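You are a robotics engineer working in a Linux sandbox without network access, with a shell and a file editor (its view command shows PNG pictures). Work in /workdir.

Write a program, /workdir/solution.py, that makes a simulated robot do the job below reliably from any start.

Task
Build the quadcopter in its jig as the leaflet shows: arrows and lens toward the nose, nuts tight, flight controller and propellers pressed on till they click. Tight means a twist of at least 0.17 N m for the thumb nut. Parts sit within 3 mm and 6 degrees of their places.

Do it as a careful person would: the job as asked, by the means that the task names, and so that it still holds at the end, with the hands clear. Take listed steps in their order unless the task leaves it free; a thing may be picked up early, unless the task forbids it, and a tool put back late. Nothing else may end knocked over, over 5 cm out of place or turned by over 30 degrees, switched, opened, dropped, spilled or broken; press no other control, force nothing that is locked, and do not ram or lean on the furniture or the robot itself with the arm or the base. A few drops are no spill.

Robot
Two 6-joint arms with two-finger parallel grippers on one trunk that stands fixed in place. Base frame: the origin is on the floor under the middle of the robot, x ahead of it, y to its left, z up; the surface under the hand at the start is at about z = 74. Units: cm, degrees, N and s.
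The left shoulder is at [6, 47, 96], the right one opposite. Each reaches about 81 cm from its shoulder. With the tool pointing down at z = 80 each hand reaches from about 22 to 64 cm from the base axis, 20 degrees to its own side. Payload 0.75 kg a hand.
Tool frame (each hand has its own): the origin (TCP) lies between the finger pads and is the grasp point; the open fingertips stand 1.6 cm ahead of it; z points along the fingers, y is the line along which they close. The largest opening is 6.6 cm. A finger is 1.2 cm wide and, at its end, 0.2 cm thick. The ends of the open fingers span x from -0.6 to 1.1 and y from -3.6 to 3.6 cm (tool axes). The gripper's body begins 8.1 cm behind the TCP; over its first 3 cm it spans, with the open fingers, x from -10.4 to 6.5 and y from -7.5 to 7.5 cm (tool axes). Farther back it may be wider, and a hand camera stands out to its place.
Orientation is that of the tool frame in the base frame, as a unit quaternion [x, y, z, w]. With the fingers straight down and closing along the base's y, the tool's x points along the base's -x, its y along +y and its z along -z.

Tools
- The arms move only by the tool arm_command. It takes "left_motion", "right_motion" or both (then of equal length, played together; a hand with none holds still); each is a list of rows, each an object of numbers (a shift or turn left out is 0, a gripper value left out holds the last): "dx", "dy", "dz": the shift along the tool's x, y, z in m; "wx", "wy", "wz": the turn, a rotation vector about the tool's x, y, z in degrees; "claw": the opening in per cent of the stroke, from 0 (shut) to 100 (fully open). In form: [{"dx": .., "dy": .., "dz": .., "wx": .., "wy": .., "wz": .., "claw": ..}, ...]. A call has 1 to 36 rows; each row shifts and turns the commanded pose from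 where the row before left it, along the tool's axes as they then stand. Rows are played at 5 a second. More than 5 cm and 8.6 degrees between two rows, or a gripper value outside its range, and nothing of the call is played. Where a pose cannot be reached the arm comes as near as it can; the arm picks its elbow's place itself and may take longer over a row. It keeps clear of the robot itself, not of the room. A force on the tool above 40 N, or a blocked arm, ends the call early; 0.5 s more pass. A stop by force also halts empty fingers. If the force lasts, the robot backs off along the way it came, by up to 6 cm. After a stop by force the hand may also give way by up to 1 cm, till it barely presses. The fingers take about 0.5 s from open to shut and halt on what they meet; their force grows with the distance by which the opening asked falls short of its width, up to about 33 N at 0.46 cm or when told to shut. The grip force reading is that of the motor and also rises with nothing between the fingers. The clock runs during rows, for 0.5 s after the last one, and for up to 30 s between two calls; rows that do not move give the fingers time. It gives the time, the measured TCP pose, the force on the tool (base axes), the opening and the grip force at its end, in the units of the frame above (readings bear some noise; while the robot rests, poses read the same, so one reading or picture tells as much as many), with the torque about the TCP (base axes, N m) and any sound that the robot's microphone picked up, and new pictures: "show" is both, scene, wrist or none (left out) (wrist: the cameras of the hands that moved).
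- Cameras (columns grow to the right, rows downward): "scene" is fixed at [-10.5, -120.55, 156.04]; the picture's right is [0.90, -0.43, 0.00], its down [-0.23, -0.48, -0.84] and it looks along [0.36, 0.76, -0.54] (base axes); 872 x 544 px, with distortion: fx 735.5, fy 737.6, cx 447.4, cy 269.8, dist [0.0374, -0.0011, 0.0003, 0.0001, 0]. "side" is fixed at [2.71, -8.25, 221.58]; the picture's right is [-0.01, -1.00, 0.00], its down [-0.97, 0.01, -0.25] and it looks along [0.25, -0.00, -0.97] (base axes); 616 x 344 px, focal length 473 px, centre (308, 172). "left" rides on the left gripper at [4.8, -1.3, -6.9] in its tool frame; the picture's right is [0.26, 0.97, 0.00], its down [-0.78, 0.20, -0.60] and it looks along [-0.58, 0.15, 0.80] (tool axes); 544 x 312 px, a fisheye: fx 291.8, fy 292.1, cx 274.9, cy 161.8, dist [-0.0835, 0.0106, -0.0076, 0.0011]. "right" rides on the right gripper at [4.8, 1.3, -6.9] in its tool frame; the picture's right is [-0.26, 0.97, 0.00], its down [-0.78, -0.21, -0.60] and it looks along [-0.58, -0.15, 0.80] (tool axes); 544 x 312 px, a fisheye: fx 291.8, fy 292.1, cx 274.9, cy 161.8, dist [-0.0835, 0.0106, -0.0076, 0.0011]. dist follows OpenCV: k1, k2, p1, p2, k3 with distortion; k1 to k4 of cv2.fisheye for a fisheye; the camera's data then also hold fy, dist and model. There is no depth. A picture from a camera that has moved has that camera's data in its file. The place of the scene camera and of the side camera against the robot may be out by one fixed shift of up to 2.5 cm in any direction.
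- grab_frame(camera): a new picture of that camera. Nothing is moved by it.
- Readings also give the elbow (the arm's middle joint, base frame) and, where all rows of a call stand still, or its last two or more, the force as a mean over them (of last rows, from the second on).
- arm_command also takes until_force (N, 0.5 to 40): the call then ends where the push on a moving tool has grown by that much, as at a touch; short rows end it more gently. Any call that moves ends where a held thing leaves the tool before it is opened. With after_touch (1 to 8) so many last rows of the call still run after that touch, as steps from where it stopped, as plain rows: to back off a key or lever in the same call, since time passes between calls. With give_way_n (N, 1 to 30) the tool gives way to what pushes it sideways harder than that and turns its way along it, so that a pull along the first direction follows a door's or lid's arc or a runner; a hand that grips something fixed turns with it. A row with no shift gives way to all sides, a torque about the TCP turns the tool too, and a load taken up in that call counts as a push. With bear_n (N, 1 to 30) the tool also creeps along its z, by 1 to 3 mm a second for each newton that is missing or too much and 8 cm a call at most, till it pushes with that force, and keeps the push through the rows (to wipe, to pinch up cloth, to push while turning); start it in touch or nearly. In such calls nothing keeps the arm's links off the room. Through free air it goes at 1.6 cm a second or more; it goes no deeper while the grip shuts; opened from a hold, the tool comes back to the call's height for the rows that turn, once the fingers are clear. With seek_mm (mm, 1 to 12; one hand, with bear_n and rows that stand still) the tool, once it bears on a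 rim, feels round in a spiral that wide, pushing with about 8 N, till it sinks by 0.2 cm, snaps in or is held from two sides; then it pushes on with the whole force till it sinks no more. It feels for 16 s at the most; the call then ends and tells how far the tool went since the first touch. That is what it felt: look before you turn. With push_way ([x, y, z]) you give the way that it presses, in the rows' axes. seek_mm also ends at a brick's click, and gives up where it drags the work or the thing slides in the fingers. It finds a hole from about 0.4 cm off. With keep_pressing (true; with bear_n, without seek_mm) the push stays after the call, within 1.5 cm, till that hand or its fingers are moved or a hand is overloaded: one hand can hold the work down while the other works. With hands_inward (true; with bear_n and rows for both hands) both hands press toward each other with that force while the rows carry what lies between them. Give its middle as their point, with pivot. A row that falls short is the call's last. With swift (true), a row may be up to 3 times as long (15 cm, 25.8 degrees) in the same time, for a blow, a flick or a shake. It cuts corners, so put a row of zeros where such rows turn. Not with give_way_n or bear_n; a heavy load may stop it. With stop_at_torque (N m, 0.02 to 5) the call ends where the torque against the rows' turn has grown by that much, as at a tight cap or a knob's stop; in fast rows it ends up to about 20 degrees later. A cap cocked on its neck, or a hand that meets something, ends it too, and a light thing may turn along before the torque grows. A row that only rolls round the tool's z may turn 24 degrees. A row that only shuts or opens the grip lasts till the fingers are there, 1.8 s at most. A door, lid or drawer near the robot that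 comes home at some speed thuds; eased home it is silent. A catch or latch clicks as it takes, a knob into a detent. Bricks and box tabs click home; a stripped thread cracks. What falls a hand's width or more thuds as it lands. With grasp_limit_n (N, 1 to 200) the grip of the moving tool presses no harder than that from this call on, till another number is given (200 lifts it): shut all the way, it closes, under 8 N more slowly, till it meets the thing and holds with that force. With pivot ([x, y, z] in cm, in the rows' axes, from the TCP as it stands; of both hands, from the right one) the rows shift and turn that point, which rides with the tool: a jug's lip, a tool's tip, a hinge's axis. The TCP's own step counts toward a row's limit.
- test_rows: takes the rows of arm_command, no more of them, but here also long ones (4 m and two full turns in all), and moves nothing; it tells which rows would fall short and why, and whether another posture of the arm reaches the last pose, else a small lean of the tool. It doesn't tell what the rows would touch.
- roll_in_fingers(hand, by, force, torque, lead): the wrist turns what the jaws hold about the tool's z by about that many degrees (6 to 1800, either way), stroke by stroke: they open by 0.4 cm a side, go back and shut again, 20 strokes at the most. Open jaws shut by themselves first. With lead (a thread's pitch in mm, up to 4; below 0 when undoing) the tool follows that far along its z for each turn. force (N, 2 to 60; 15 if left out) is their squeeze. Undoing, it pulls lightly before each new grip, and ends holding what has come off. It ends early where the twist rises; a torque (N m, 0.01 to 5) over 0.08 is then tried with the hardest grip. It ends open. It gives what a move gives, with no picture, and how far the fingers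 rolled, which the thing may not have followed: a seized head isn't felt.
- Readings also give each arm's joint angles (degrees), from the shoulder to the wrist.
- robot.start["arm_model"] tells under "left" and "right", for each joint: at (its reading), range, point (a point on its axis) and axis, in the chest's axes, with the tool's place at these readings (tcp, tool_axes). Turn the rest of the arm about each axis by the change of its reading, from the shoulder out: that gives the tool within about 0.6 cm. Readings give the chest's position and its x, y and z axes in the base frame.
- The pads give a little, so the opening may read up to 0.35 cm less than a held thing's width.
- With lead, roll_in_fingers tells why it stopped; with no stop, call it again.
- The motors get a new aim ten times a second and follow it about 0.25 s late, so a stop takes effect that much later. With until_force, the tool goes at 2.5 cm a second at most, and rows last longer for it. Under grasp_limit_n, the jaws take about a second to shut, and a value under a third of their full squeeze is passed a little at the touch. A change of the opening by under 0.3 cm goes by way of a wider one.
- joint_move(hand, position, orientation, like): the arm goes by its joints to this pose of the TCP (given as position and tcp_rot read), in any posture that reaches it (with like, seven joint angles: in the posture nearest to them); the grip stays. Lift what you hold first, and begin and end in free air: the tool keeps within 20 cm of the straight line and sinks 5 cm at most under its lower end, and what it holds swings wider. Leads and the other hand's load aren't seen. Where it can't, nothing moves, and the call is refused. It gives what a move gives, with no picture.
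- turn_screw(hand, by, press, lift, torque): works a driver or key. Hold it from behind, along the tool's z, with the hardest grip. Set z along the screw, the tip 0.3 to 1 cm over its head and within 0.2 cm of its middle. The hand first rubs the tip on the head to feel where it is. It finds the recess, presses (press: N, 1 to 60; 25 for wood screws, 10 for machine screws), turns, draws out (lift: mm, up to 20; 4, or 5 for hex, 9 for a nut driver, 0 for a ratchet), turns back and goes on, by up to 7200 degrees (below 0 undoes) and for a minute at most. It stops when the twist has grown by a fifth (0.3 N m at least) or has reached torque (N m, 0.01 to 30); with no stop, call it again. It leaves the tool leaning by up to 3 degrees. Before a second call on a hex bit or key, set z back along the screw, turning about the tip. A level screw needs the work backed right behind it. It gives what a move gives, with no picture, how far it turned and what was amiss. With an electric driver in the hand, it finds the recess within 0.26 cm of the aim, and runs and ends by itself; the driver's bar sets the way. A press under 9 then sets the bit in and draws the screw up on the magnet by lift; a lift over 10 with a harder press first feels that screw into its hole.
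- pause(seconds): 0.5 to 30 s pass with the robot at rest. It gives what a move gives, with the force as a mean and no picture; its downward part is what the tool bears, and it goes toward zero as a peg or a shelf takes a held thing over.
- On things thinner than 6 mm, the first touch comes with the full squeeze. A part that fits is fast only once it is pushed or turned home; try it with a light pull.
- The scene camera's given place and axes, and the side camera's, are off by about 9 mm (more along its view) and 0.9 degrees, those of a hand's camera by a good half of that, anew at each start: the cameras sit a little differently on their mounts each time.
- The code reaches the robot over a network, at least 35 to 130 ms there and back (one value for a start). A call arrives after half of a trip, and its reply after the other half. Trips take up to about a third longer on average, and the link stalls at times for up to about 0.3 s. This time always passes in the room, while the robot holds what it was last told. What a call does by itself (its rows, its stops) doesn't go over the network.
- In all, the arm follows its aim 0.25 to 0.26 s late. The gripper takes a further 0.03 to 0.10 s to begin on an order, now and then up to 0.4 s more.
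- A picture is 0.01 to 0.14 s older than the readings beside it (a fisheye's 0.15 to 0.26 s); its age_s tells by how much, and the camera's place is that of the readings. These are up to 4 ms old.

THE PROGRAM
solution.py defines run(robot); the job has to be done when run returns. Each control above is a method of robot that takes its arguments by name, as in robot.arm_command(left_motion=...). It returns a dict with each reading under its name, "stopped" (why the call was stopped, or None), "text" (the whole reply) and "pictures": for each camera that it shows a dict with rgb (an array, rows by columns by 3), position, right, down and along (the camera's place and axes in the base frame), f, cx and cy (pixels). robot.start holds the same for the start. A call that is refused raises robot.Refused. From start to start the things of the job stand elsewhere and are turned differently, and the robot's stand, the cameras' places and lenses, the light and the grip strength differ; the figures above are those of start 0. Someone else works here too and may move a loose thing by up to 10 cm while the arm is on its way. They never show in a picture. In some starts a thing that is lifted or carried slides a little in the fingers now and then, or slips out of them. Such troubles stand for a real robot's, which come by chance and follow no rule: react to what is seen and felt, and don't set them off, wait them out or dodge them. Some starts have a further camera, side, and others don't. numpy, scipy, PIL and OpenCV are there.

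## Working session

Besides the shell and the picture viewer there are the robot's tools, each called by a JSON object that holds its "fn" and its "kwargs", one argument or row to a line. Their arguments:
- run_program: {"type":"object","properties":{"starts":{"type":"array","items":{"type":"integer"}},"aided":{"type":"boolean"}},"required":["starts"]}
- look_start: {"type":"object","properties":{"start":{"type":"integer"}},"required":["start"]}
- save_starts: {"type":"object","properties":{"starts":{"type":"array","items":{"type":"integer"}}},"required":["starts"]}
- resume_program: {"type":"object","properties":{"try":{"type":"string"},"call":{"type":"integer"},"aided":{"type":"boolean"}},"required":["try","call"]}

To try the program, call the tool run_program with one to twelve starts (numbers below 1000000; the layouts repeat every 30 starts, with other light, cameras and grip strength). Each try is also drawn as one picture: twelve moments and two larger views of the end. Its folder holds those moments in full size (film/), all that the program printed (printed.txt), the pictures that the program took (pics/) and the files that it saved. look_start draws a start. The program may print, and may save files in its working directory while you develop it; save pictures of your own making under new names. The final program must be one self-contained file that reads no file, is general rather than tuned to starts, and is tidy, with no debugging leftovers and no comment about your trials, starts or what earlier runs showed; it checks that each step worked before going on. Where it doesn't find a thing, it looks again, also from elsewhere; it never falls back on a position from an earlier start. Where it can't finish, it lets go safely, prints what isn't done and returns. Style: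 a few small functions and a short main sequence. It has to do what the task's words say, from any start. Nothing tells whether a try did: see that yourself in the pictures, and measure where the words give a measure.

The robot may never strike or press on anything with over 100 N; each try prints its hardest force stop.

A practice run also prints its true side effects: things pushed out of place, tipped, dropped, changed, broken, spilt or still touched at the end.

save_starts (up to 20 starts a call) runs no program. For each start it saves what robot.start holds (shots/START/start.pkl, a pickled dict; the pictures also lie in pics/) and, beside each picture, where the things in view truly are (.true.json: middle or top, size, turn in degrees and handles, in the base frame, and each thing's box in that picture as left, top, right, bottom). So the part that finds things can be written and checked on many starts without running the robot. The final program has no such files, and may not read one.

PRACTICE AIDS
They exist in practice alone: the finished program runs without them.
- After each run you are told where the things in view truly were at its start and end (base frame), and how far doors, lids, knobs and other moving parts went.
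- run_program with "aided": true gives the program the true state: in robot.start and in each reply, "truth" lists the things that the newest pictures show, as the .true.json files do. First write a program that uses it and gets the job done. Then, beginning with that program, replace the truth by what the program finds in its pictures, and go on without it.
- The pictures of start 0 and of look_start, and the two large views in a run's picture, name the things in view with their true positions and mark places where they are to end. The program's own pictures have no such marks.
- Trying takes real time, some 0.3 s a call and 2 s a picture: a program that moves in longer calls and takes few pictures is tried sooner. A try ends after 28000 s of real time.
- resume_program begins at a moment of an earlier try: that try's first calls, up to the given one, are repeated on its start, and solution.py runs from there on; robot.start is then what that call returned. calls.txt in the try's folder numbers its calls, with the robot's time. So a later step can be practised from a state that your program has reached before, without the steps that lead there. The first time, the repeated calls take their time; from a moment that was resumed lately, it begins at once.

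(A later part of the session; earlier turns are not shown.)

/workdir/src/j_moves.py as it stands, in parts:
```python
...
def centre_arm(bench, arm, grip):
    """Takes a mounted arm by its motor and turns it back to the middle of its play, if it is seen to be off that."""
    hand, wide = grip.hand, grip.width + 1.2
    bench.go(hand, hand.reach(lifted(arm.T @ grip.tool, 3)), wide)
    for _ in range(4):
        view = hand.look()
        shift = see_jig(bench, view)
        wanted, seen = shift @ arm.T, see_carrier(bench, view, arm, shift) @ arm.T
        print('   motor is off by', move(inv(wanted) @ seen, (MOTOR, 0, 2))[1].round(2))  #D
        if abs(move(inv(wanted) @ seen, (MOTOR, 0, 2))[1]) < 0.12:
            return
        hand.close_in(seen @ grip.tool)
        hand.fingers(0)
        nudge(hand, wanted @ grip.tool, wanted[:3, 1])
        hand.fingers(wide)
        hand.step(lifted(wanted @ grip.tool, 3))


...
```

{"fn": "run_program", "kwargs": {
  "starts": [142,147,129,138,124,148]
}}

```text
start 142: the program ran to its end; ended at 2737 s after 2185 calls; force stops 0; side effects: none; picture: runs/035_start142/film.png
truly, at the start (base frame, cm): orange motor arm middle [32.8, 27.8, 76.3], turned 132.0 degrees; silver motor arm middle [60.1, 14.7, 75.8], turned -29.0 degrees; orange motor arm middle [60.4, 24.1, 75.8], turned -163.0 degrees; silver motor arm middle [44.5, 40.2, 75.8], turned -22.0 degrees; power board middle [33.7, -10.1, 74.8], turned 107.0 degrees; nose camera middle [36.0, -45.8, 75.4], turned 99.0 degrees; red spacer middle [42.9, 17.8, 75.3], turned 169.0 degrees; red spacer middle [64.2, 5.8, 75.3], turned 55.0 degrees; red spacer middle [53.5, -29.4, 75.8], turned 80.0 degrees; red spacer middle [61.3, -41.6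, 75.3], turned -180.0 degrees; top plate middle [40.0, -26.4, 74.7], turned 11.0 degrees; orange propeller middle [67.8, 36.6, 74.9], turned 109.0 degrees; white propeller middle [51.2, -20.4, 74.9], turned -175.0 degrees; orange propeller middle [62.7, -30.4, 74.9], turned 167.0 degrees; white propeller middle [35.7, 11.7, 74.9], turned -154.0 degrees; flight controller middle [39.7, -37.3, 74.6], turned 162.0 degrees
truly, at the end (base frame, cm): orange motor arm middle [45.6, 7.4, 77.1], turned 135.0 degrees; silver motor arm middle [45.6, -3.4, 77.1], turned -135.0 degrees; orange motor arm middle [56.4, -3.4, 77.1], turned -46.0 degrees; silver motor arm middle [56.4, 7.5, 77.1], turned 46.0 degrees; power board middle [51.9, 2.1, 77.4], turned -90.0 degrees; nose camera middle [45.3, 2.0, 77.5], turned -90.0 degrees; red spacer middle [48.4, 4.6, 78.1], turned -88.0 degrees; red spacer middle [53.6, 4.7, 78.1], turned 10.0 degrees; red spacer middle [48.4, -0.6, 78.1], turned -69.0 degrees; red spacer middle [53.6, -0.5, 78.1], turned -174.0 degrees; top plate middle [51.0, 2.0, 80.1], turned -180.0 degrees; orange propeller middle [42.1, 11.0, 79.5], turned 135.0 degrees; white propeller middle [42.1, -7.0, 79.5], turned 45.0 degrees; orange propeller middle [59.9, -7.1, 79.5], turned 134.0 degrees; white propeller middle [59.9, 11.1, 79.5], turned 46.0 degrees; flight controller middle [51.0, 2.1, 78.4], turned -90.0 degrees
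[337] a orange arm slipped out; [389] a orange arm slipped out; [2185] Not done: [] | filled 20 cpu 262 rss 350

start 147: the program ran to its end; ended at 2547 s after 2078 calls; force stops 0; side effects: none; picture: runs/035_start147/film.png
truly, at the start (base frame, cm): orange motor arm middle [33.1, 28.8, 75.8], turned 73.0 degrees; silver motor arm middle [41.0, 24.3, 76.3], turned 86.0 degrees; orange motor arm middle [50.0, 36.0, 75.8], turned -11.0 degrees; silver motor arm middle [63.8, 6.3, 76.2], turned 72.0 degrees; power board middle [35.3, -18.0, 74.8], turned -165.0 degrees; nose camera middle [65.2, -42.6, 75.4], turned -37.0 degrees; red spacer middle [34.7, -25.5, 75.3], turned 161.0 degrees; red spacer middle [41.5, -43.0, 75.3], turned -94.0 degrees; red spacer middle [41.5, -31.2, 75.3], turned -90.0 degrees; red spacer middle [46.0, -27.6, 75.3], turned -179.0 degrees; top plate middle [47.1, -19.7, 74.7], turned 152.0 degrees; orange propeller middle [60.2, 27.0, 74.9], turned -107.0 degrees; white propeller middle [45.1, -48.7, 74.9], turned -4.0 degrees; orange propeller middle [57.2, -36.6, 74.9], turned -97.0 degrees; white propeller middle [49.6, 11.2, 74.9], turned -76.0 degrees; flight controller middle [38.5, -52.6, 74.6], turned 132.0 degrees
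truly, at the end (base frame, cm): orange motor arm middle [45.7, 2.4, 77.1], turned 135.0 degrees; silver motor arm middle [45.6, -8.4, 77.1], turned -135.0 degrees; orange motor arm middle [56.4, -8.5, 77.1], turned -46.0 degrees; silver motor arm middle [56.4, 2.4, 77.1], turned 46.0 degrees; power board middle [51.9, -3.1, 77.4], turned -90.0 degrees; nose camera middle [45.3, -2.9, 77.5], turned -90.0 degrees; red spacer middle [53.6, -5.7, 78.1], turned -23.0 degrees; red spacer middle [48.5, -0.4, 78.1], turned -173.0 degrees; red spacer middle [53.6, -0.5, 78.1], turned 114.0 degrees; red spacer middle [48.4, -5.6, 78.1], turned -164.0 degrees; top plate middle [51.0, -3.1, 80.1], turned -90.0 degrees; orange propeller middle [42.1, 6.0, 79.5], turned 135.0 degrees; white propeller middle [42.0, -12.0, 79.5], turned -135.0 degrees; orange propeller middle [59.9, -12.1, 79.5], turned -46.0 degrees; white propeller middle [59.9, 6.0, 79.5], turned -134.0 degrees; flight controller middle [51.0, -3.1, 78.4], turned -90.0 degrees
[150] a white propeller is not where it was; [2078] Not done: [] | filled 20 cpu 247 rss 352

start 129: the program ran to its end; ended at 3250 s after 2651 calls; force stops 0; side effects: none; picture: runs/035_start129/film.png
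truly, at the start (base frame, cm): orange motor arm middle [54.1, 27.4, 76.3], turned -70.0 degrees; silver motor arm middle [31.1, 31.8, 75.8], turned 90.0 degrees; orange motor arm middle [41.9, 18.7, 76.2], turned 106.0 degrees; silver motor arm middle [43.1, 46.4, 75.8], turned -139.0 degrees; power board middle [45.4, -22.7, 74.8], turned -112.0 degrees; nose camera middle [52.6, -6.5, 75.4], turned 176.0 degrees; red spacer middle [44.6, -8.8, 75.3], turned 42.0 degrees; red spacer middle [46.2, -14.5, 75.3], turned -135.0 degrees; red spacer middle [48.1, -8.0, 75.3], turned -38.0 degrees; red spacer middle [62.2, -10.3, 75.3], turned 27.0 degrees; top plate middle [65.8, -36.0, 74.7], turned -6.0 degrees; orange propeller middle [66.7, 37.0, 74.9], turned 106.0 degrees; white propeller middle [57.9, -25.0, 74.9], turned 169.0 degrees; orange propeller middle [36.6, -9.2, 74.9], turned 50.0 degrees; white propeller middle [58.2, 50.5, 74.9], turned 153.0 degrees; flight controller middle [34.7, -29.7, 74.6], turned -47.0 degrees
truly, at the end (base frame, cm): orange motor arm middle [56.4, 1.6, 77.1], turned -45.0 degrees; silver motor arm middle [45.6, 1.7, 77.1], turned -135.0 degrees; orange motor arm middle [45.6, 12.4, 77.1], turned 135.0 degrees; silver motor arm middle [56.5, 12.4, 77.1], turned 44.0 degrees; power board middle [51.9, 7.1, 77.4], turned -90.0 degrees; nose camera middle [45.3, 7.1, 77.5], turned -90.0 degrees; red spacer middle [53.6, 9.7, 78.1], turned 132.0 degrees; red spacer middle [48.4, 4.5, 78.1], turned -90.0 degrees; red spacer middle [53.6, 4.5, 78.1], turned -47.0 degrees; red spacer middle [48.4, 9.7, 78.1], turned 23.0 degrees; top plate middle [51.0, 7.0, 80.1], turned 0.0 degrees; orange propeller middle [42.0, 16.0,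 79.5], turned 136.0 degrees; white propeller middle [42.0, -1.9, 79.5], turned 44.0 degrees; orange propeller middle [59.9, -2.0, 79.5], turned 135.0 degrees; white propeller middle [60.1, 16.0, 79.5], turned 45.0 degrees; flight controller middle [51.0, 7.1, 78.4], turned -90.0 degrees
[224] the orange arm has swung in the fingers; [327] something is in the way of the orange arm; [411] something is in the way of the orange arm; [471] something is in the way of the orange arm; [628] something is in the way of the orange arm; [685] something is in the way of the orange arm; [772] something is in the way of the orange arm; [2651] Not done: [] | filled 20 cpu 333 rss 280

start 138: the program ran to its end; ended at 2359 s after 1865 calls; force stops 0; side effects: none; picture: runs/035_start138/film.png
truly, at the start (base frame, cm): orange motor arm middle [35.5, 32.4, 75.8], turned -33.0 degrees; silver motor arm middle [30.9, 18.3, 76.3], turned 105.0 degrees; orange motor arm middle [58.7, 33.6, 75.8], turned -171.0 degrees; silver motor arm middle [51.4, 22.8, 76.3], turned 49.0 degrees; power board middle [32.0, -28.5, 74.8], turned -65.0 degrees; nose camera middle [38.3, -42.6, 75.4], turned -46.0 degrees; red spacer middle [57.6, -21.9, 75.3], turned 134.0 degrees; red spacer middle [31.0, -51.3, 75.3], turned -102.0 degrees; red spacer middle [41.1, -35.3, 75.3], turned 150.0 degrees; red spacer middle [30.4, -19.9, 75.3], turned 25.0 degrees; top plate middle [29.2, -38.9, 74.7], turned 83.0 degrees; orange propeller middle [65.5, 20.8, 74.9], turned 97.0 degrees; white propeller middle [46.2, -25.9, 74.9], turned 165.0 degrees; orange propeller middle [56.2, -36.5, 74.9], turned -7.0 degrees; white propeller middle [45.0, 10.5, 75.0], turned 74.0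 degrees; flight controller middle [30.8, 7.4, 74.6], turned -3.0 degrees
truly, at the end (base frame, cm): orange motor arm middle [51.4, -8.4, 77.1], turned -45.0 degrees; silver motor arm middle [40.6, -8.4, 77.1], turned -135.0 degrees; orange motor arm middle [40.6, 2.4, 77.1], turned 135.0 degrees; silver motor arm middle [51.5, 2.4, 77.1], turned 45.0 degrees; power board middle [46.9, -3.0, 77.4], turned -90.0 degrees; nose camera middle [40.3, -3.0, 77.5], turned -91.0 degrees; red spacer middle [48.6, -0.5, 78.1], turned 163.0 degrees; red spacer middle [48.6, -5.6, 78.1], turned 77.0 degrees; red spacer middle [43.5, -0.4, 78.1], turned 70.0 degrees; red spacer middle [43.4, -5.6, 78.1], turned 23.0 degrees; top plate middle [46.1, -3.0, 80.1], turned 0.0 degrees; orange propeller middle [37.1, 6.0, 79.5], turned 135.0 degrees; white propeller middle [37.0, -12.0, 79.5], turned 45.0 degrees; orange propeller middle [55.0, -12.0, 79.5], turned 135.0 degrees; white propeller middle [55.1, 6.0, 79.5], turned -136.0 degrees; flight controller middle [46.0, -3.0, 78.4], turned -91.0 degrees
[370] a orange arm slipped out; [371] stopped (left hand): the held thing left the tool; the commanded pose is now the measured one; [1865] Not done: [] | filled 20 cpu 241 rss 351

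start 124: the program ran to its end; ended at 2125 s after 1612 calls; force stops 0; side effects: none; picture: runs/035_start124/film.png
truly, at the start (base frame, cm): orange motor arm middle [64.7, 43.5, 75.8], turned -4.0 degrees; silver motor arm middle [56.0, 15.8, 76.2], turned 100.0 degrees; orange motor arm middle [47.7, 22.0, 76.2], turned 77.0 degrees; silver motor arm middle [30.9, 41.9, 75.8], turned -113.0 degrees; power board middle [32.6, -8.1, 74.8], turned 8.0 degrees; nose camera middle [53.3, -8.6, 75.4], turned -150.0 degrees; red spacer middle [56.9, -14.0, 75.3], turned -179.0 degrees; red spacer middle [31.1, -33.9, 75.3], turned -14.0 degrees; red spacer middle [54.6, -43.5, 75.3], turned 107.0 degrees; red spacer middle [56.4, -39.2, 75.3], turned -42.0 degrees; top plate middle [36.7, -24.9, 74.7], turned 155.0 degrees; orange propeller middle [30.5, 17.4, 74.9], turned 29.0 degrees; white propeller middle [68.3, -28.0, 74.9], turned 170.0 degrees; orange propeller middle [56.6, -22.3, 74.9], turned 40.0 degrees; white propeller middle [51.1, 39.4, 74.9], turned -171.0 degrees; flight controller middle [28.8, 0.8, 74.6], turned 113.0 degrees
truly, at the end (base frame, cm): orange motor arm middle [51.4, 1.6, 77.1], turned -45.0 degrees; silver motor arm middle [51.4, 12.4, 77.1], turned 46.0 degrees; orange motor arm middle [40.6, 12.4, 77.1], turned 135.0 degrees; silver motor arm middle [40.6, 1.6, 77.1], turned -135.0 degrees; power board middle [47.0, 7.0, 77.4], turned -90.0 degrees; nose camera middle [40.3, 7.1, 77.5], turned -90.0 degrees; red spacer middle [43.5, 4.4, 78.1], turned -135.0 degrees; red spacer middle [48.6, 4.4, 78.1], turned -124.0 degrees; red spacer middle [48.7, 9.6, 78.1], turned 125.0 degrees; red spacer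 middle [43.5, 9.6, 78.1], turned -101.0 degrees; top plate middle [46.1, 7.0, 80.1], turned 90.0 degrees; orange propeller middle [55.0, -2.0, 79.5], turned -45.0 degrees; white propeller middle [37.1, -2.0, 79.5], turned 45.0 degrees; orange propeller middle [37.1, 15.9, 79.5], turned 136.0 degrees; white propeller middle [55.0, 16.0, 79.5], turned 45.0 degrees; flight controller middle [46.1, 7.0, 78.4], turned -90.0 degrees
[170] a silver arm slipped out; [171] stopped (left hand): the held thing left the tool; the commanded pose is now the measured one; [230] a orange arm slipped out; [231] stopped (left hand): the held thing left the tool; the commanded pose is now the measured one; [1612] Not done: [] | filled 20 cpu 289 rss 351

start 148: the program ran to its end; ended at 2198 s after 1622 calls; force stops 0; side effects: none; picture: runs/035_start148/film.png
truly, at the start (base frame, cm): orange motor arm middle [30.5, 33.4, 76.3], turned 90.0 degrees; silver motor arm middle [31.6, 51.0, 75.8], turned -91.0 degrees; orange motor arm middle [36.7, 33.4, 76.3], turned 74.0 degrees; silver motor arm middle [44.5, 45.0, 75.8], turned 9.0 degrees; power board middle [32.6, -16.4, 74.8], turned -120.0 degrees; nose camera middle [55.7, -12.1, 75.4], turned 96.0 degrees; red spacer middle [45.3, 21.8, 75.3], turned -48.0 degrees; red spacer middle [28.9, 5.0, 75.3], turned -18.0 degrees; red spacer middle [42.0, -14.9, 75.3], turned -165.0 degrees; red spacer middle [43.7, -31.5, 75.3], turned -125.0 degrees; top plate middle [34.6, -27.2, 74.7], turned 2.0 degrees; orange propeller middle [62.1, 33.8, 74.9], turned 38.0 degrees; white propeller middle [61.1, 9.9, 74.9], turned 2.0 degrees; orange propeller middle [56.7, -32.2, 74.9], turned -85.0 degrees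; white propeller middle [72.7, 35.2, 74.9], turned -33.0 degrees; flight controller middle [37.8, -35.6, 74.6], turned -24.0 degrees
truly, at the end (base frame, cm): orange motor arm middle [40.6, 12.4, 77.1], turned 136.0 degrees; silver motor arm middle [51.4, 12.3, 77.1], turned 45.0 degrees; orange motor arm middle [51.4, 1.6, 77.1], turned -45.0 degrees; silver motor arm middle [40.7, 1.6, 77.1], turned -134.0 degrees; power board middle [46.9, 7.0, 77.4], turned -90.0 degrees; nose camera middle [40.3, 7.0, 77.5], turned -90.0 degrees; red spacer middle [43.4, 9.6, 78.1], turned -50.0 degrees; red spacer middle [48.6, 9.6, 78.1], turned -7.0 degrees; red spacer middle [43.4, 4.4, 78.1], turned -102.0 degrees; red spacer middle [48.6, 4.4, 78.1], turned 114.0 degrees; top plate middle [46.0, 7.0, 80.1], turned -90.0 degrees; orange propeller middle [37.0, 15.9, 79.5], turned -44.0 degrees; white propeller middle [37.1, -2.0, 79.5], turned -135.0 degrees; orange propeller middle [54.9, -2.0, 79.5], turned -45.0 degrees; white propeller middle [55.0, 15.9, 79.5], turned -135.0 degrees; flight controller middle [46.0, 7.0, 78.4], turned -91.0 degrees
[314] a power board is not where it was; [1622] Not done: [] | filled 20 cpu 214 rss 351
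```

```bash
cd /workdir; awk '/ready 0/{c++} c>=3' runs/035_start129/trace.txt | sed -n 1,150p | cut -c1-150
```

```text
[253] t=364 ready 0
  mount orange arm [49.9 23.9] 1.5 left 0 [ -2.6   2.6   2.1   0.    0.  135. ]
    see orange arm 0.9 [ 0.02  0.04  0.15 -0.96 -2.03  0.42]
    see orange arm 0.87 [-0.07 -0.04 -0.19 -1.11  1.86 -0.04]
    miss [-0.   0.6 -0.4]
    see orange arm 0.79 [-0.12 -0.02 -0.22  1.11  2.42 -0.06]
    opening 1.33 held [-0.17 -0.04 -0.18  0.99  2.51  0.05]
    load [0.64, 0.77] 0 [-0.02  0.03  0.06 -0.43 -0.67  0.27]
[264] t=376 picked orange arm
    load [0.59, 0.59] 0 [-0. -0.  0.  0. -0. -0.]
    jig 0.59 796 [-0.01 -0.01 -0.   -0.11  0.02 -0.1 ]
    lower 0.35 [ 0.9 -1.1  5.3] [1.0, -1.3, 8.8]
    load [0.56, 0.6] 0 [ 0. -0.  0.  0. -0. -0.]
    jig 0.6 823 [ 0.01 -0.02 -0.05 -0.1   0.04 -0.13]
    lower 0.35 [ 0.4 -1.3  7.2] [4.4, -4.0, 12.5]
    load [0.5, 0.55, 0.63] 0 [ 0. -0.  0.  0. -0. -0.]
    jig 0.6 828 [ 0.02  0.01 -0.05 -0.07  0.02 -0.05]
    lower -0.35 [-1.1 -7.1 15.3] [1.3, -2.5, 16.6]
   mouth lies deeper by -0.76
    lower -0.37 [ 1.3 -2.4 11.6] [-0.4, -0.8, 14.5]
   attempt 0 offset [-0.5  0.8] depth -0.79
    lower -0.37 [ 1.5 -2.6 11.3] [2.3, -2.7, 15.2]
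   attempt 1 offset [-0.7  1. ] depth -0.76
    lower -0.37 [ 1.6 -2.6 11.3] [2.5, -2.8, 14.5]
   attempt 2 offset [-0.4  0.4] depth -0.76
    lower -0.37 [ 1.6 -3.  11.3] [2.5, -3.8, 14.1]
   attempt 3 offset [-0.1  1.3] depth -0.76
    lower -0.37 [ 2.4 -2.3 11.5] [3.1, -3.4, 13.9]
   attempt 4 offset [-1.1  0.7] depth -0.78
    lower -0.37 [ 1.5 -2.4 11.3] [0.0, 0.5, 13.5]
   attempt 5 offset [0.1 0.4] depth -0.76
    lower -0.37 [ 1.1 -2.3 11.3] [2.9, -3.5, 15.8]
   attempt 6 offset [-0.7  1.6] depth -0.76
    lower -0.37 [ 2.2 -2.2 11.3] [1.6, -2.7, 15.1]
   attempt 7 offset [-0.9  0.1] depth -0.76
    load [0.5, 0.62] 0 [ 0.01 -0.02 -0.06 -0.2  -0.08 -0.3 ]
    jig 0.61 781 [-0.01 -0.    0.02 -0.1   0.04 -0.1 ]
    lower 0.35 [ 0.5 -1.9  8.2] [2.7, -2.1, 11.7]
    load [0.57, 0.59] 0 [ 0. -0. -0. -0.  0. -0.]
    jig 0.6 830 [ 0.03 -0.02 -0.02 -0.1   0.01 -0.12]
    lower 0.35 [ 2.1 -1.9  9.7] [4.2, -4.1, 13.5]
    load [0.54, 0.55] 0 [-0. -0. -0. -0. -0. -0.]
    jig 0.61 837 [ 0.03 -0.02 -0.05 -0.12  0.03 -0.11]
    lower -0.35 [-1.  -5.7 17.6] [-8.3, 5.4, 17.5]
   mouth lies deeper by -0.8
    lower -0.37 [ 2.2 -2.2 12.1] [2.8, -2.4, 15.5]
   attempt 8 offset [0.1 1.6] depth -0.84
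    lower -0.37 [ 1.9 -2.5 11.8] [1.6, -1.8, 15.0]
   attempt 9 offset [-1.7  1.6] depth -0.81
    lower -0.37 [ 2.1 -2.4 11.9] [2.3, -2.7, 15.7]
   attempt 10 offset [-0.4  0.4] depth -0.82
    lower -0.37 [ 0.9 -2.8 11.8] [-0.2, -0.2, 14.3]
   attempt 11 offset [-0.5  2.3] depth -0.81
    lower -0.37 [ 1.9 -1.9 11.6] [0.5, -0.5, 15.1]
   attempt 12 offset [-1.8  0.7] depth -0.79
    lower -0.37 [ 0.9 -2.8 11.7] [-3.1, 2.3, 14.7]
   attempt 13 offset [0.3 1. ] depth -0.8
    lower -0.37 [ 1.  -2.7 11.3] [2.5, -3.2, 15.0]
   attempt 14 offset [-1.5  2.3] depth -0.76
    lower -0.37 [ 2.  -2.3 11.7] [2.9, -2.5, 15.8]
   attempt 15 offset [-1.  0.] depth -0.8
    load [0.47, 0.55] 0 [ 0.  0. -0. -0.  0. -0.]
    jig 0.64 795 [ 0.02  0.03  0.02 -0.1  -0.   -0.1 ]
    lower 0.35 [ 1.1 -2.1 10. ] [2.6, -2.9, 13.2]
    load [0.46, 0.54, 0.59] 0 [ 0. -0. -0. -0.  0. -0.]
    jig 0.63 828 [ 0.03  0.01 -0.03 -0.13  0.02 -0.11]
    lower 0.35 [ 1.1 -2.4 11.1] [-0.4, 1.0, 12.7]
    load [0.46, 0.53, 0.57] 0 [-0.  0. -0. -0.  0.  0.]
Trying again: something is in the way of the orange arm
[327] t=432 MISHAP something is in the way of the orange arm
    load [0.49, 0.77] 0 [ 0.04  0.01 -0.05 -0.88 -2.11 -0.2 ]
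    lower 0.20 [-0.4 -0.4 -0.8] [1.0, 0.0, 1.3]
    lower -0.15 [ 0.6 -0.7  0.8] [-7.1, 3.4, 5.0]
    lower -0.40 [ 1.7 -1.3  3.4] [-0.2, -0.6, 6.9]
    see orange arm 0.85 [ 0.12  0.    0.27 -1.67 -2.96 -0.8 ]
[340] t=449 ready 0
  mount orange arm [50.3 23.9] 2.5 left 0 [ -2.6   2.6   2.1   0.    0.  135. ]
    see orange arm 0.89 [ 0.07  0.01  0.16 -0.81 -2.37  0.29]
    see orange arm 0.85 [-0.08 -0.   -0.19 -1.3   1.98 -0.12]
    miss [ 0.2  0.2 -0.4]
    see orange arm 0.77 [-0.11 -0.02 -0.22  0.78  2.34 -0.05]
    opening 1.33 held [-0.17 -0.02 -0.16  0.69  2.47 -0.07]
    load [0.66, 0.74] 0 [-0.01  0.03  0.05 -0.44 -0.67 -0.07]
[351] t=462 picked orange arm
    load [0.56, 0.58] 0 [ 0. -0.  0.  0. -0. -0.]
    jig 0.63 825 [ 0.02  0.01 -0.   -0.14 -0.01 -0.13]
    lower 0.35 [ 1.  -0.7  5.1] [1.9, -3.2, 11.0]
    load [0.55, 0.56] 0 [ 0. -0.  0.  0. -0. -0.]
    jig 0.64 825 [ 0.02  0.   -0.05 -0.13  0.02 -0.13]
    lower 0.35 [ 1.  -1.2  7.7] [0.6, 0.3, 10.2]
    load [0.55, 0.54] 0 [-0. -0.  0.  0. -0. -0.]
    jig 0.64 825 [ 0.04 -0.   -0.04 -0.14  0.   -0.08]
    lower -0.35 [-1.2 -5.4 15.8] [-0.5, 0.8, 18.0]
   mouth lies deeper by -0.8
    lower -0.37 [ 1.8 -1.5 11.6] [-1.5, 1.5, 14.0]
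   attempt 0 offset [-0.7  0.6] depth -0.79
    lower -0.37 [ 1.9 -1.9 11.3] [-1.8, 1.3, 12.0]
   attempt 1 offset [-0.9  0.9] depth -0.76
    lower -0.37 [ 1.6 -1.8 11.2] [2.2, -3.1, 15.6]
   attempt 2 offset [-0.6  0.2] depth -0.75
    lower -0.37 [ 2.1 -2.7 11.5] [3.2, -3.1, 14.2]
   attempt 3 offset [-0.3  1.1] depth -0.78
    lower -0.37 [ 1.9 -1.4 11.4] [0.5, -0.2, 13.3]
   attempt 4 offset [-1.3  0.5] depth -0.77
    lower -0.37 [ 0.9 -1.8 11.3] [1.6, -2.4, 15.1]
   attempt 5 offset [-0.1  0.3] depth -0.76
    lower -0.37 [ 1.9 -2.  11. ] [-0.7, 1.2, 13.2]
   attempt 6 offset [-0.9  1.4] depth -0.73
    lower -0.37 [ 2.  -1.9 11.2] [1.8, -2.4, 14.7]
   attempt 7 offset [-1.1 -0.1] depth -0.75
    load [0.49, 0.62] 0 [ 0.02 -0.02 -0.05 -0.19 -0.54 -0.24]
    jig 0.66 798 [ 0.    0.01 -0.   -0.12  0.02 -0.15]
    lower 0.35 [ 0.2 -1.2  8.6] [-2.8, 0.7, 12.0]
    load [0.59, 0.68] 0 [-0. -0. -0. -0. -0. -0.]
    jig 0.64 824 [ 0.03 -0.01 -0.01 -0.1   0.03 -0.09]
    lower 0.35 [ 1.2 -1.9  9.5] [-1.8, 0.3, 12.8]
    load [0.59, 0.65] 0 [ 0. -0. -0. -0. -0. -0.]
    jig 0.64 828 [ 0.03 -0.   -0.03 -0.1   0.05 -0.12]
    lower -0.35 [-1.7 -6.2 17.2] [-2.7, -0.2, 19.3]
   mouth lies deeper by -0.75
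    lower -0.37 [ 1.3 -2.6 11.3] [1.7, -2.2, 14.2]
   attempt 8 offset [0.2 1.3] depth -0.76
    lower -0.37 [ 2.3 -1.8 11.3] [2.7, -2.8, 15.0]
   attempt 9 offset [-1.6  1.4] depth -0.76
    lower -0.37 [ 1.9 -1.4 11.2] [2.6, -2.0, 15.3]
   attempt 10 offset [-0.2  0.1] depth -0.75
    lower -0.37 [ 1.  -2.3 11.2] [3.4, -2.4, 13.7]
   attempt 11 offset [-0.4  2. ] depth -0.75
    lower -0.37 [ 2.5 -1.5 11.1] [1.2, -1.2, 13.3]
   attempt 12 offset [-1.6  0.4] depth -0.74
    lower -0.37 [ 1.3 -1.9 11.3] [-2.5, 3.2, 13.7]
   attempt 13 offset [0.5 0.7] depth -0.76
    lower -0.37 [ 2.  -2.1 11.2] [2.4, -1.8, 14.3]
   attempt 14 offset [-1.4  2. ] depth -0.75
    lower -0.37 [ 1.9 -1.  11. ] [3.3, -2.7, 15.1]
   attempt 15 offset [-0.8 -0.2] depth -0.73
    load [0.49, 0.6] 0 [ 0.03 -0.01 -0.04 -0.27 -1.28 -0.05]
    jig 0.64 799 [ 0.01 -0.01  0.02 -0.01  0.02 -0.05]
    lower 0.35 [ 1.3 -1.9 10.3] [3.5, -2.9, 13.5]
    load [0.59, 0.63] 0 [-0.  0. -0. -0. -0. -0.]
Trying again: something is in the way of the orange arm
[411] t=516 MISHAP something is in the way of the orange arm
    load [0.71, 0.79] 0 [ 0.  0. -0. -0. -0.  0.]
    lower 0.20 [-1.1 -0.4  0. ] [-6.3, 3.2, 2.7]
    lower -0.15 [ 0.2 -1.1  0.9] [0.5, -0.5, 4.4]
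    lower -0.40 [ 0.5 -1.   3. ] [-2.5, 2.2, 8.9]
    see orange arm 0.85 [ 0.15 -0.02  0.28 -1.83 -3.02 -0.78]
[424] t=532 ready 0
  mount orange arm [50.2 23.9] 3.4 left 13 [ -2.6   2.6   2.1   0.    0.  135. ]
    see orange arm 0.85 [ 0.11  0.02  0.19 -1.42 -0.35 -0.17]
```

```bash
cd /workdir; for f in runs/035*/trace.txt; do echo $f; awk '/centre /{f=1} f' $f | grep -B2 "check nut" | grep stroke | cut -c1-70 | tr -s ' ' | tr '\n' ';'; echo; grep -E "off by|nudge" $f | tr -s ' ' | sed -E 's/ \[.*//; s/motor is off by/off/' | tr '\n' ';'; echo; done
```

```text
runs/035_start124/trace.txt
 stroke z 0.02 [0.3] 2.05; stroke z 0.08 [0.04 0.08 0.02 0.2 0.4 0.28] 2.09; stroke z 0.02 [0.23 0.32] 2.05; stroke z 0.02 [0.38] 2.05;
 off -0.27; nudge 0.2; off 0.03; off 0.02; off -0.1; off 0.33; nudge -0.5; off 0.06;
runs/035_start129/trace.txt
 stroke z 0.01 [0.35 0.3 ] 2.09; stroke z 0.07 [0.05 0.27 0.27] 2.09; stroke z -0.03 [0.31 0.28] 2.09; stroke z 0.05 [0.27] 2.09;
 off -0.03; off 0.05; off 0.31; nudge 0.2; off -0.01; off -0.07;
runs/035_start138/trace.txt
 stroke z 0.08 [0.35 0.19 0.31] 2.06; stroke z 0.11 [0.23] 2.1; stroke z 0.07 [0.07 0.24 0.38] 2.08; stroke z 0.04 [0.3 0.34] 2.06;
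 off 0.16; nudge -1.3; nudge -1.2; nudge -1.0; nudge -0.8; off 0.08; off -0.37; nudge -0.3; off 0.04; off -0.34; nudge 0.3; off 0.01; off 0.07;
runs/035_start142/trace.txt
 stroke z 0.10 [0.11 0.24 0.37] 2.08; stroke z 0.03 [0.39] 2.05; stroke z 0.02 [0.19 0.2 ] 2.05; stroke z 0.02 [0.25 0.31] 2.05;
 off -0.23; nudge 0.0; off -0.1; off 0.08; off -0.3; nudge 1.0; nudge 0.6; off -0.01; off -0.15; nudge 0.2; off -0.09;
runs/035_start147/trace.txt
 stroke z 0.12 [0.16 0.31 0.27] 2.09; stroke z 0.09 [0.37] 2.05; stroke z 0.06 [0.38] 2.07; stroke z 0.02 [0.18] 2.07;
 off -0.04; off -0.34; nudge 0.5; off 0.01; off -0.0; off -0.23; nudge 0.3; off -0.06;
runs/035_start148/trace.txt
 stroke z 0.03 [0.38 0.37] 2.07; stroke z 0.08 [0.04 0.11 0.1 0.21 0.42 0.37] 2.07; stroke z 0.05 [0.17 0.35] 2.07; stroke z 0.05 [0.22 0.33] 2.04;
 off -0.0; off 0.26; nudge -0.8; nudge -0.7; nudge -0.5; off 0.11; off -0.19; nudge -0.4; off 0.07; off 0.13; nudge -0.2; off 0.01;
```

```bash
cd /workdir; ls; ls runs | tail -20; wc -l src/*.py; diff -r src /tmp/src_035 && echo same
```

```text
dev
pics
runs
shots
solution.py
src
start0
030_start119
030_start91
030_start93
030_start99
031_start123
031_start128
032_start123
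032_start128
033_start128
033_start131
034_start131
034_start146
034_start154
034_start165
035_start124
035_start129
035_start138
035_start142
035_start147
035_start148
    91 src/a_head.py
   138 src/b_solids.py
   244 src/c_vision.py
   145 src/d_map.py
   238 src/e_arm.py
    76 src/f_space.py
   162 src/g_survey.py
   128 src/h_parts.py
   187 src/i_grips.py
   428 src/j_moves.py
   279 src/k_job.py
  2116 total
same
```

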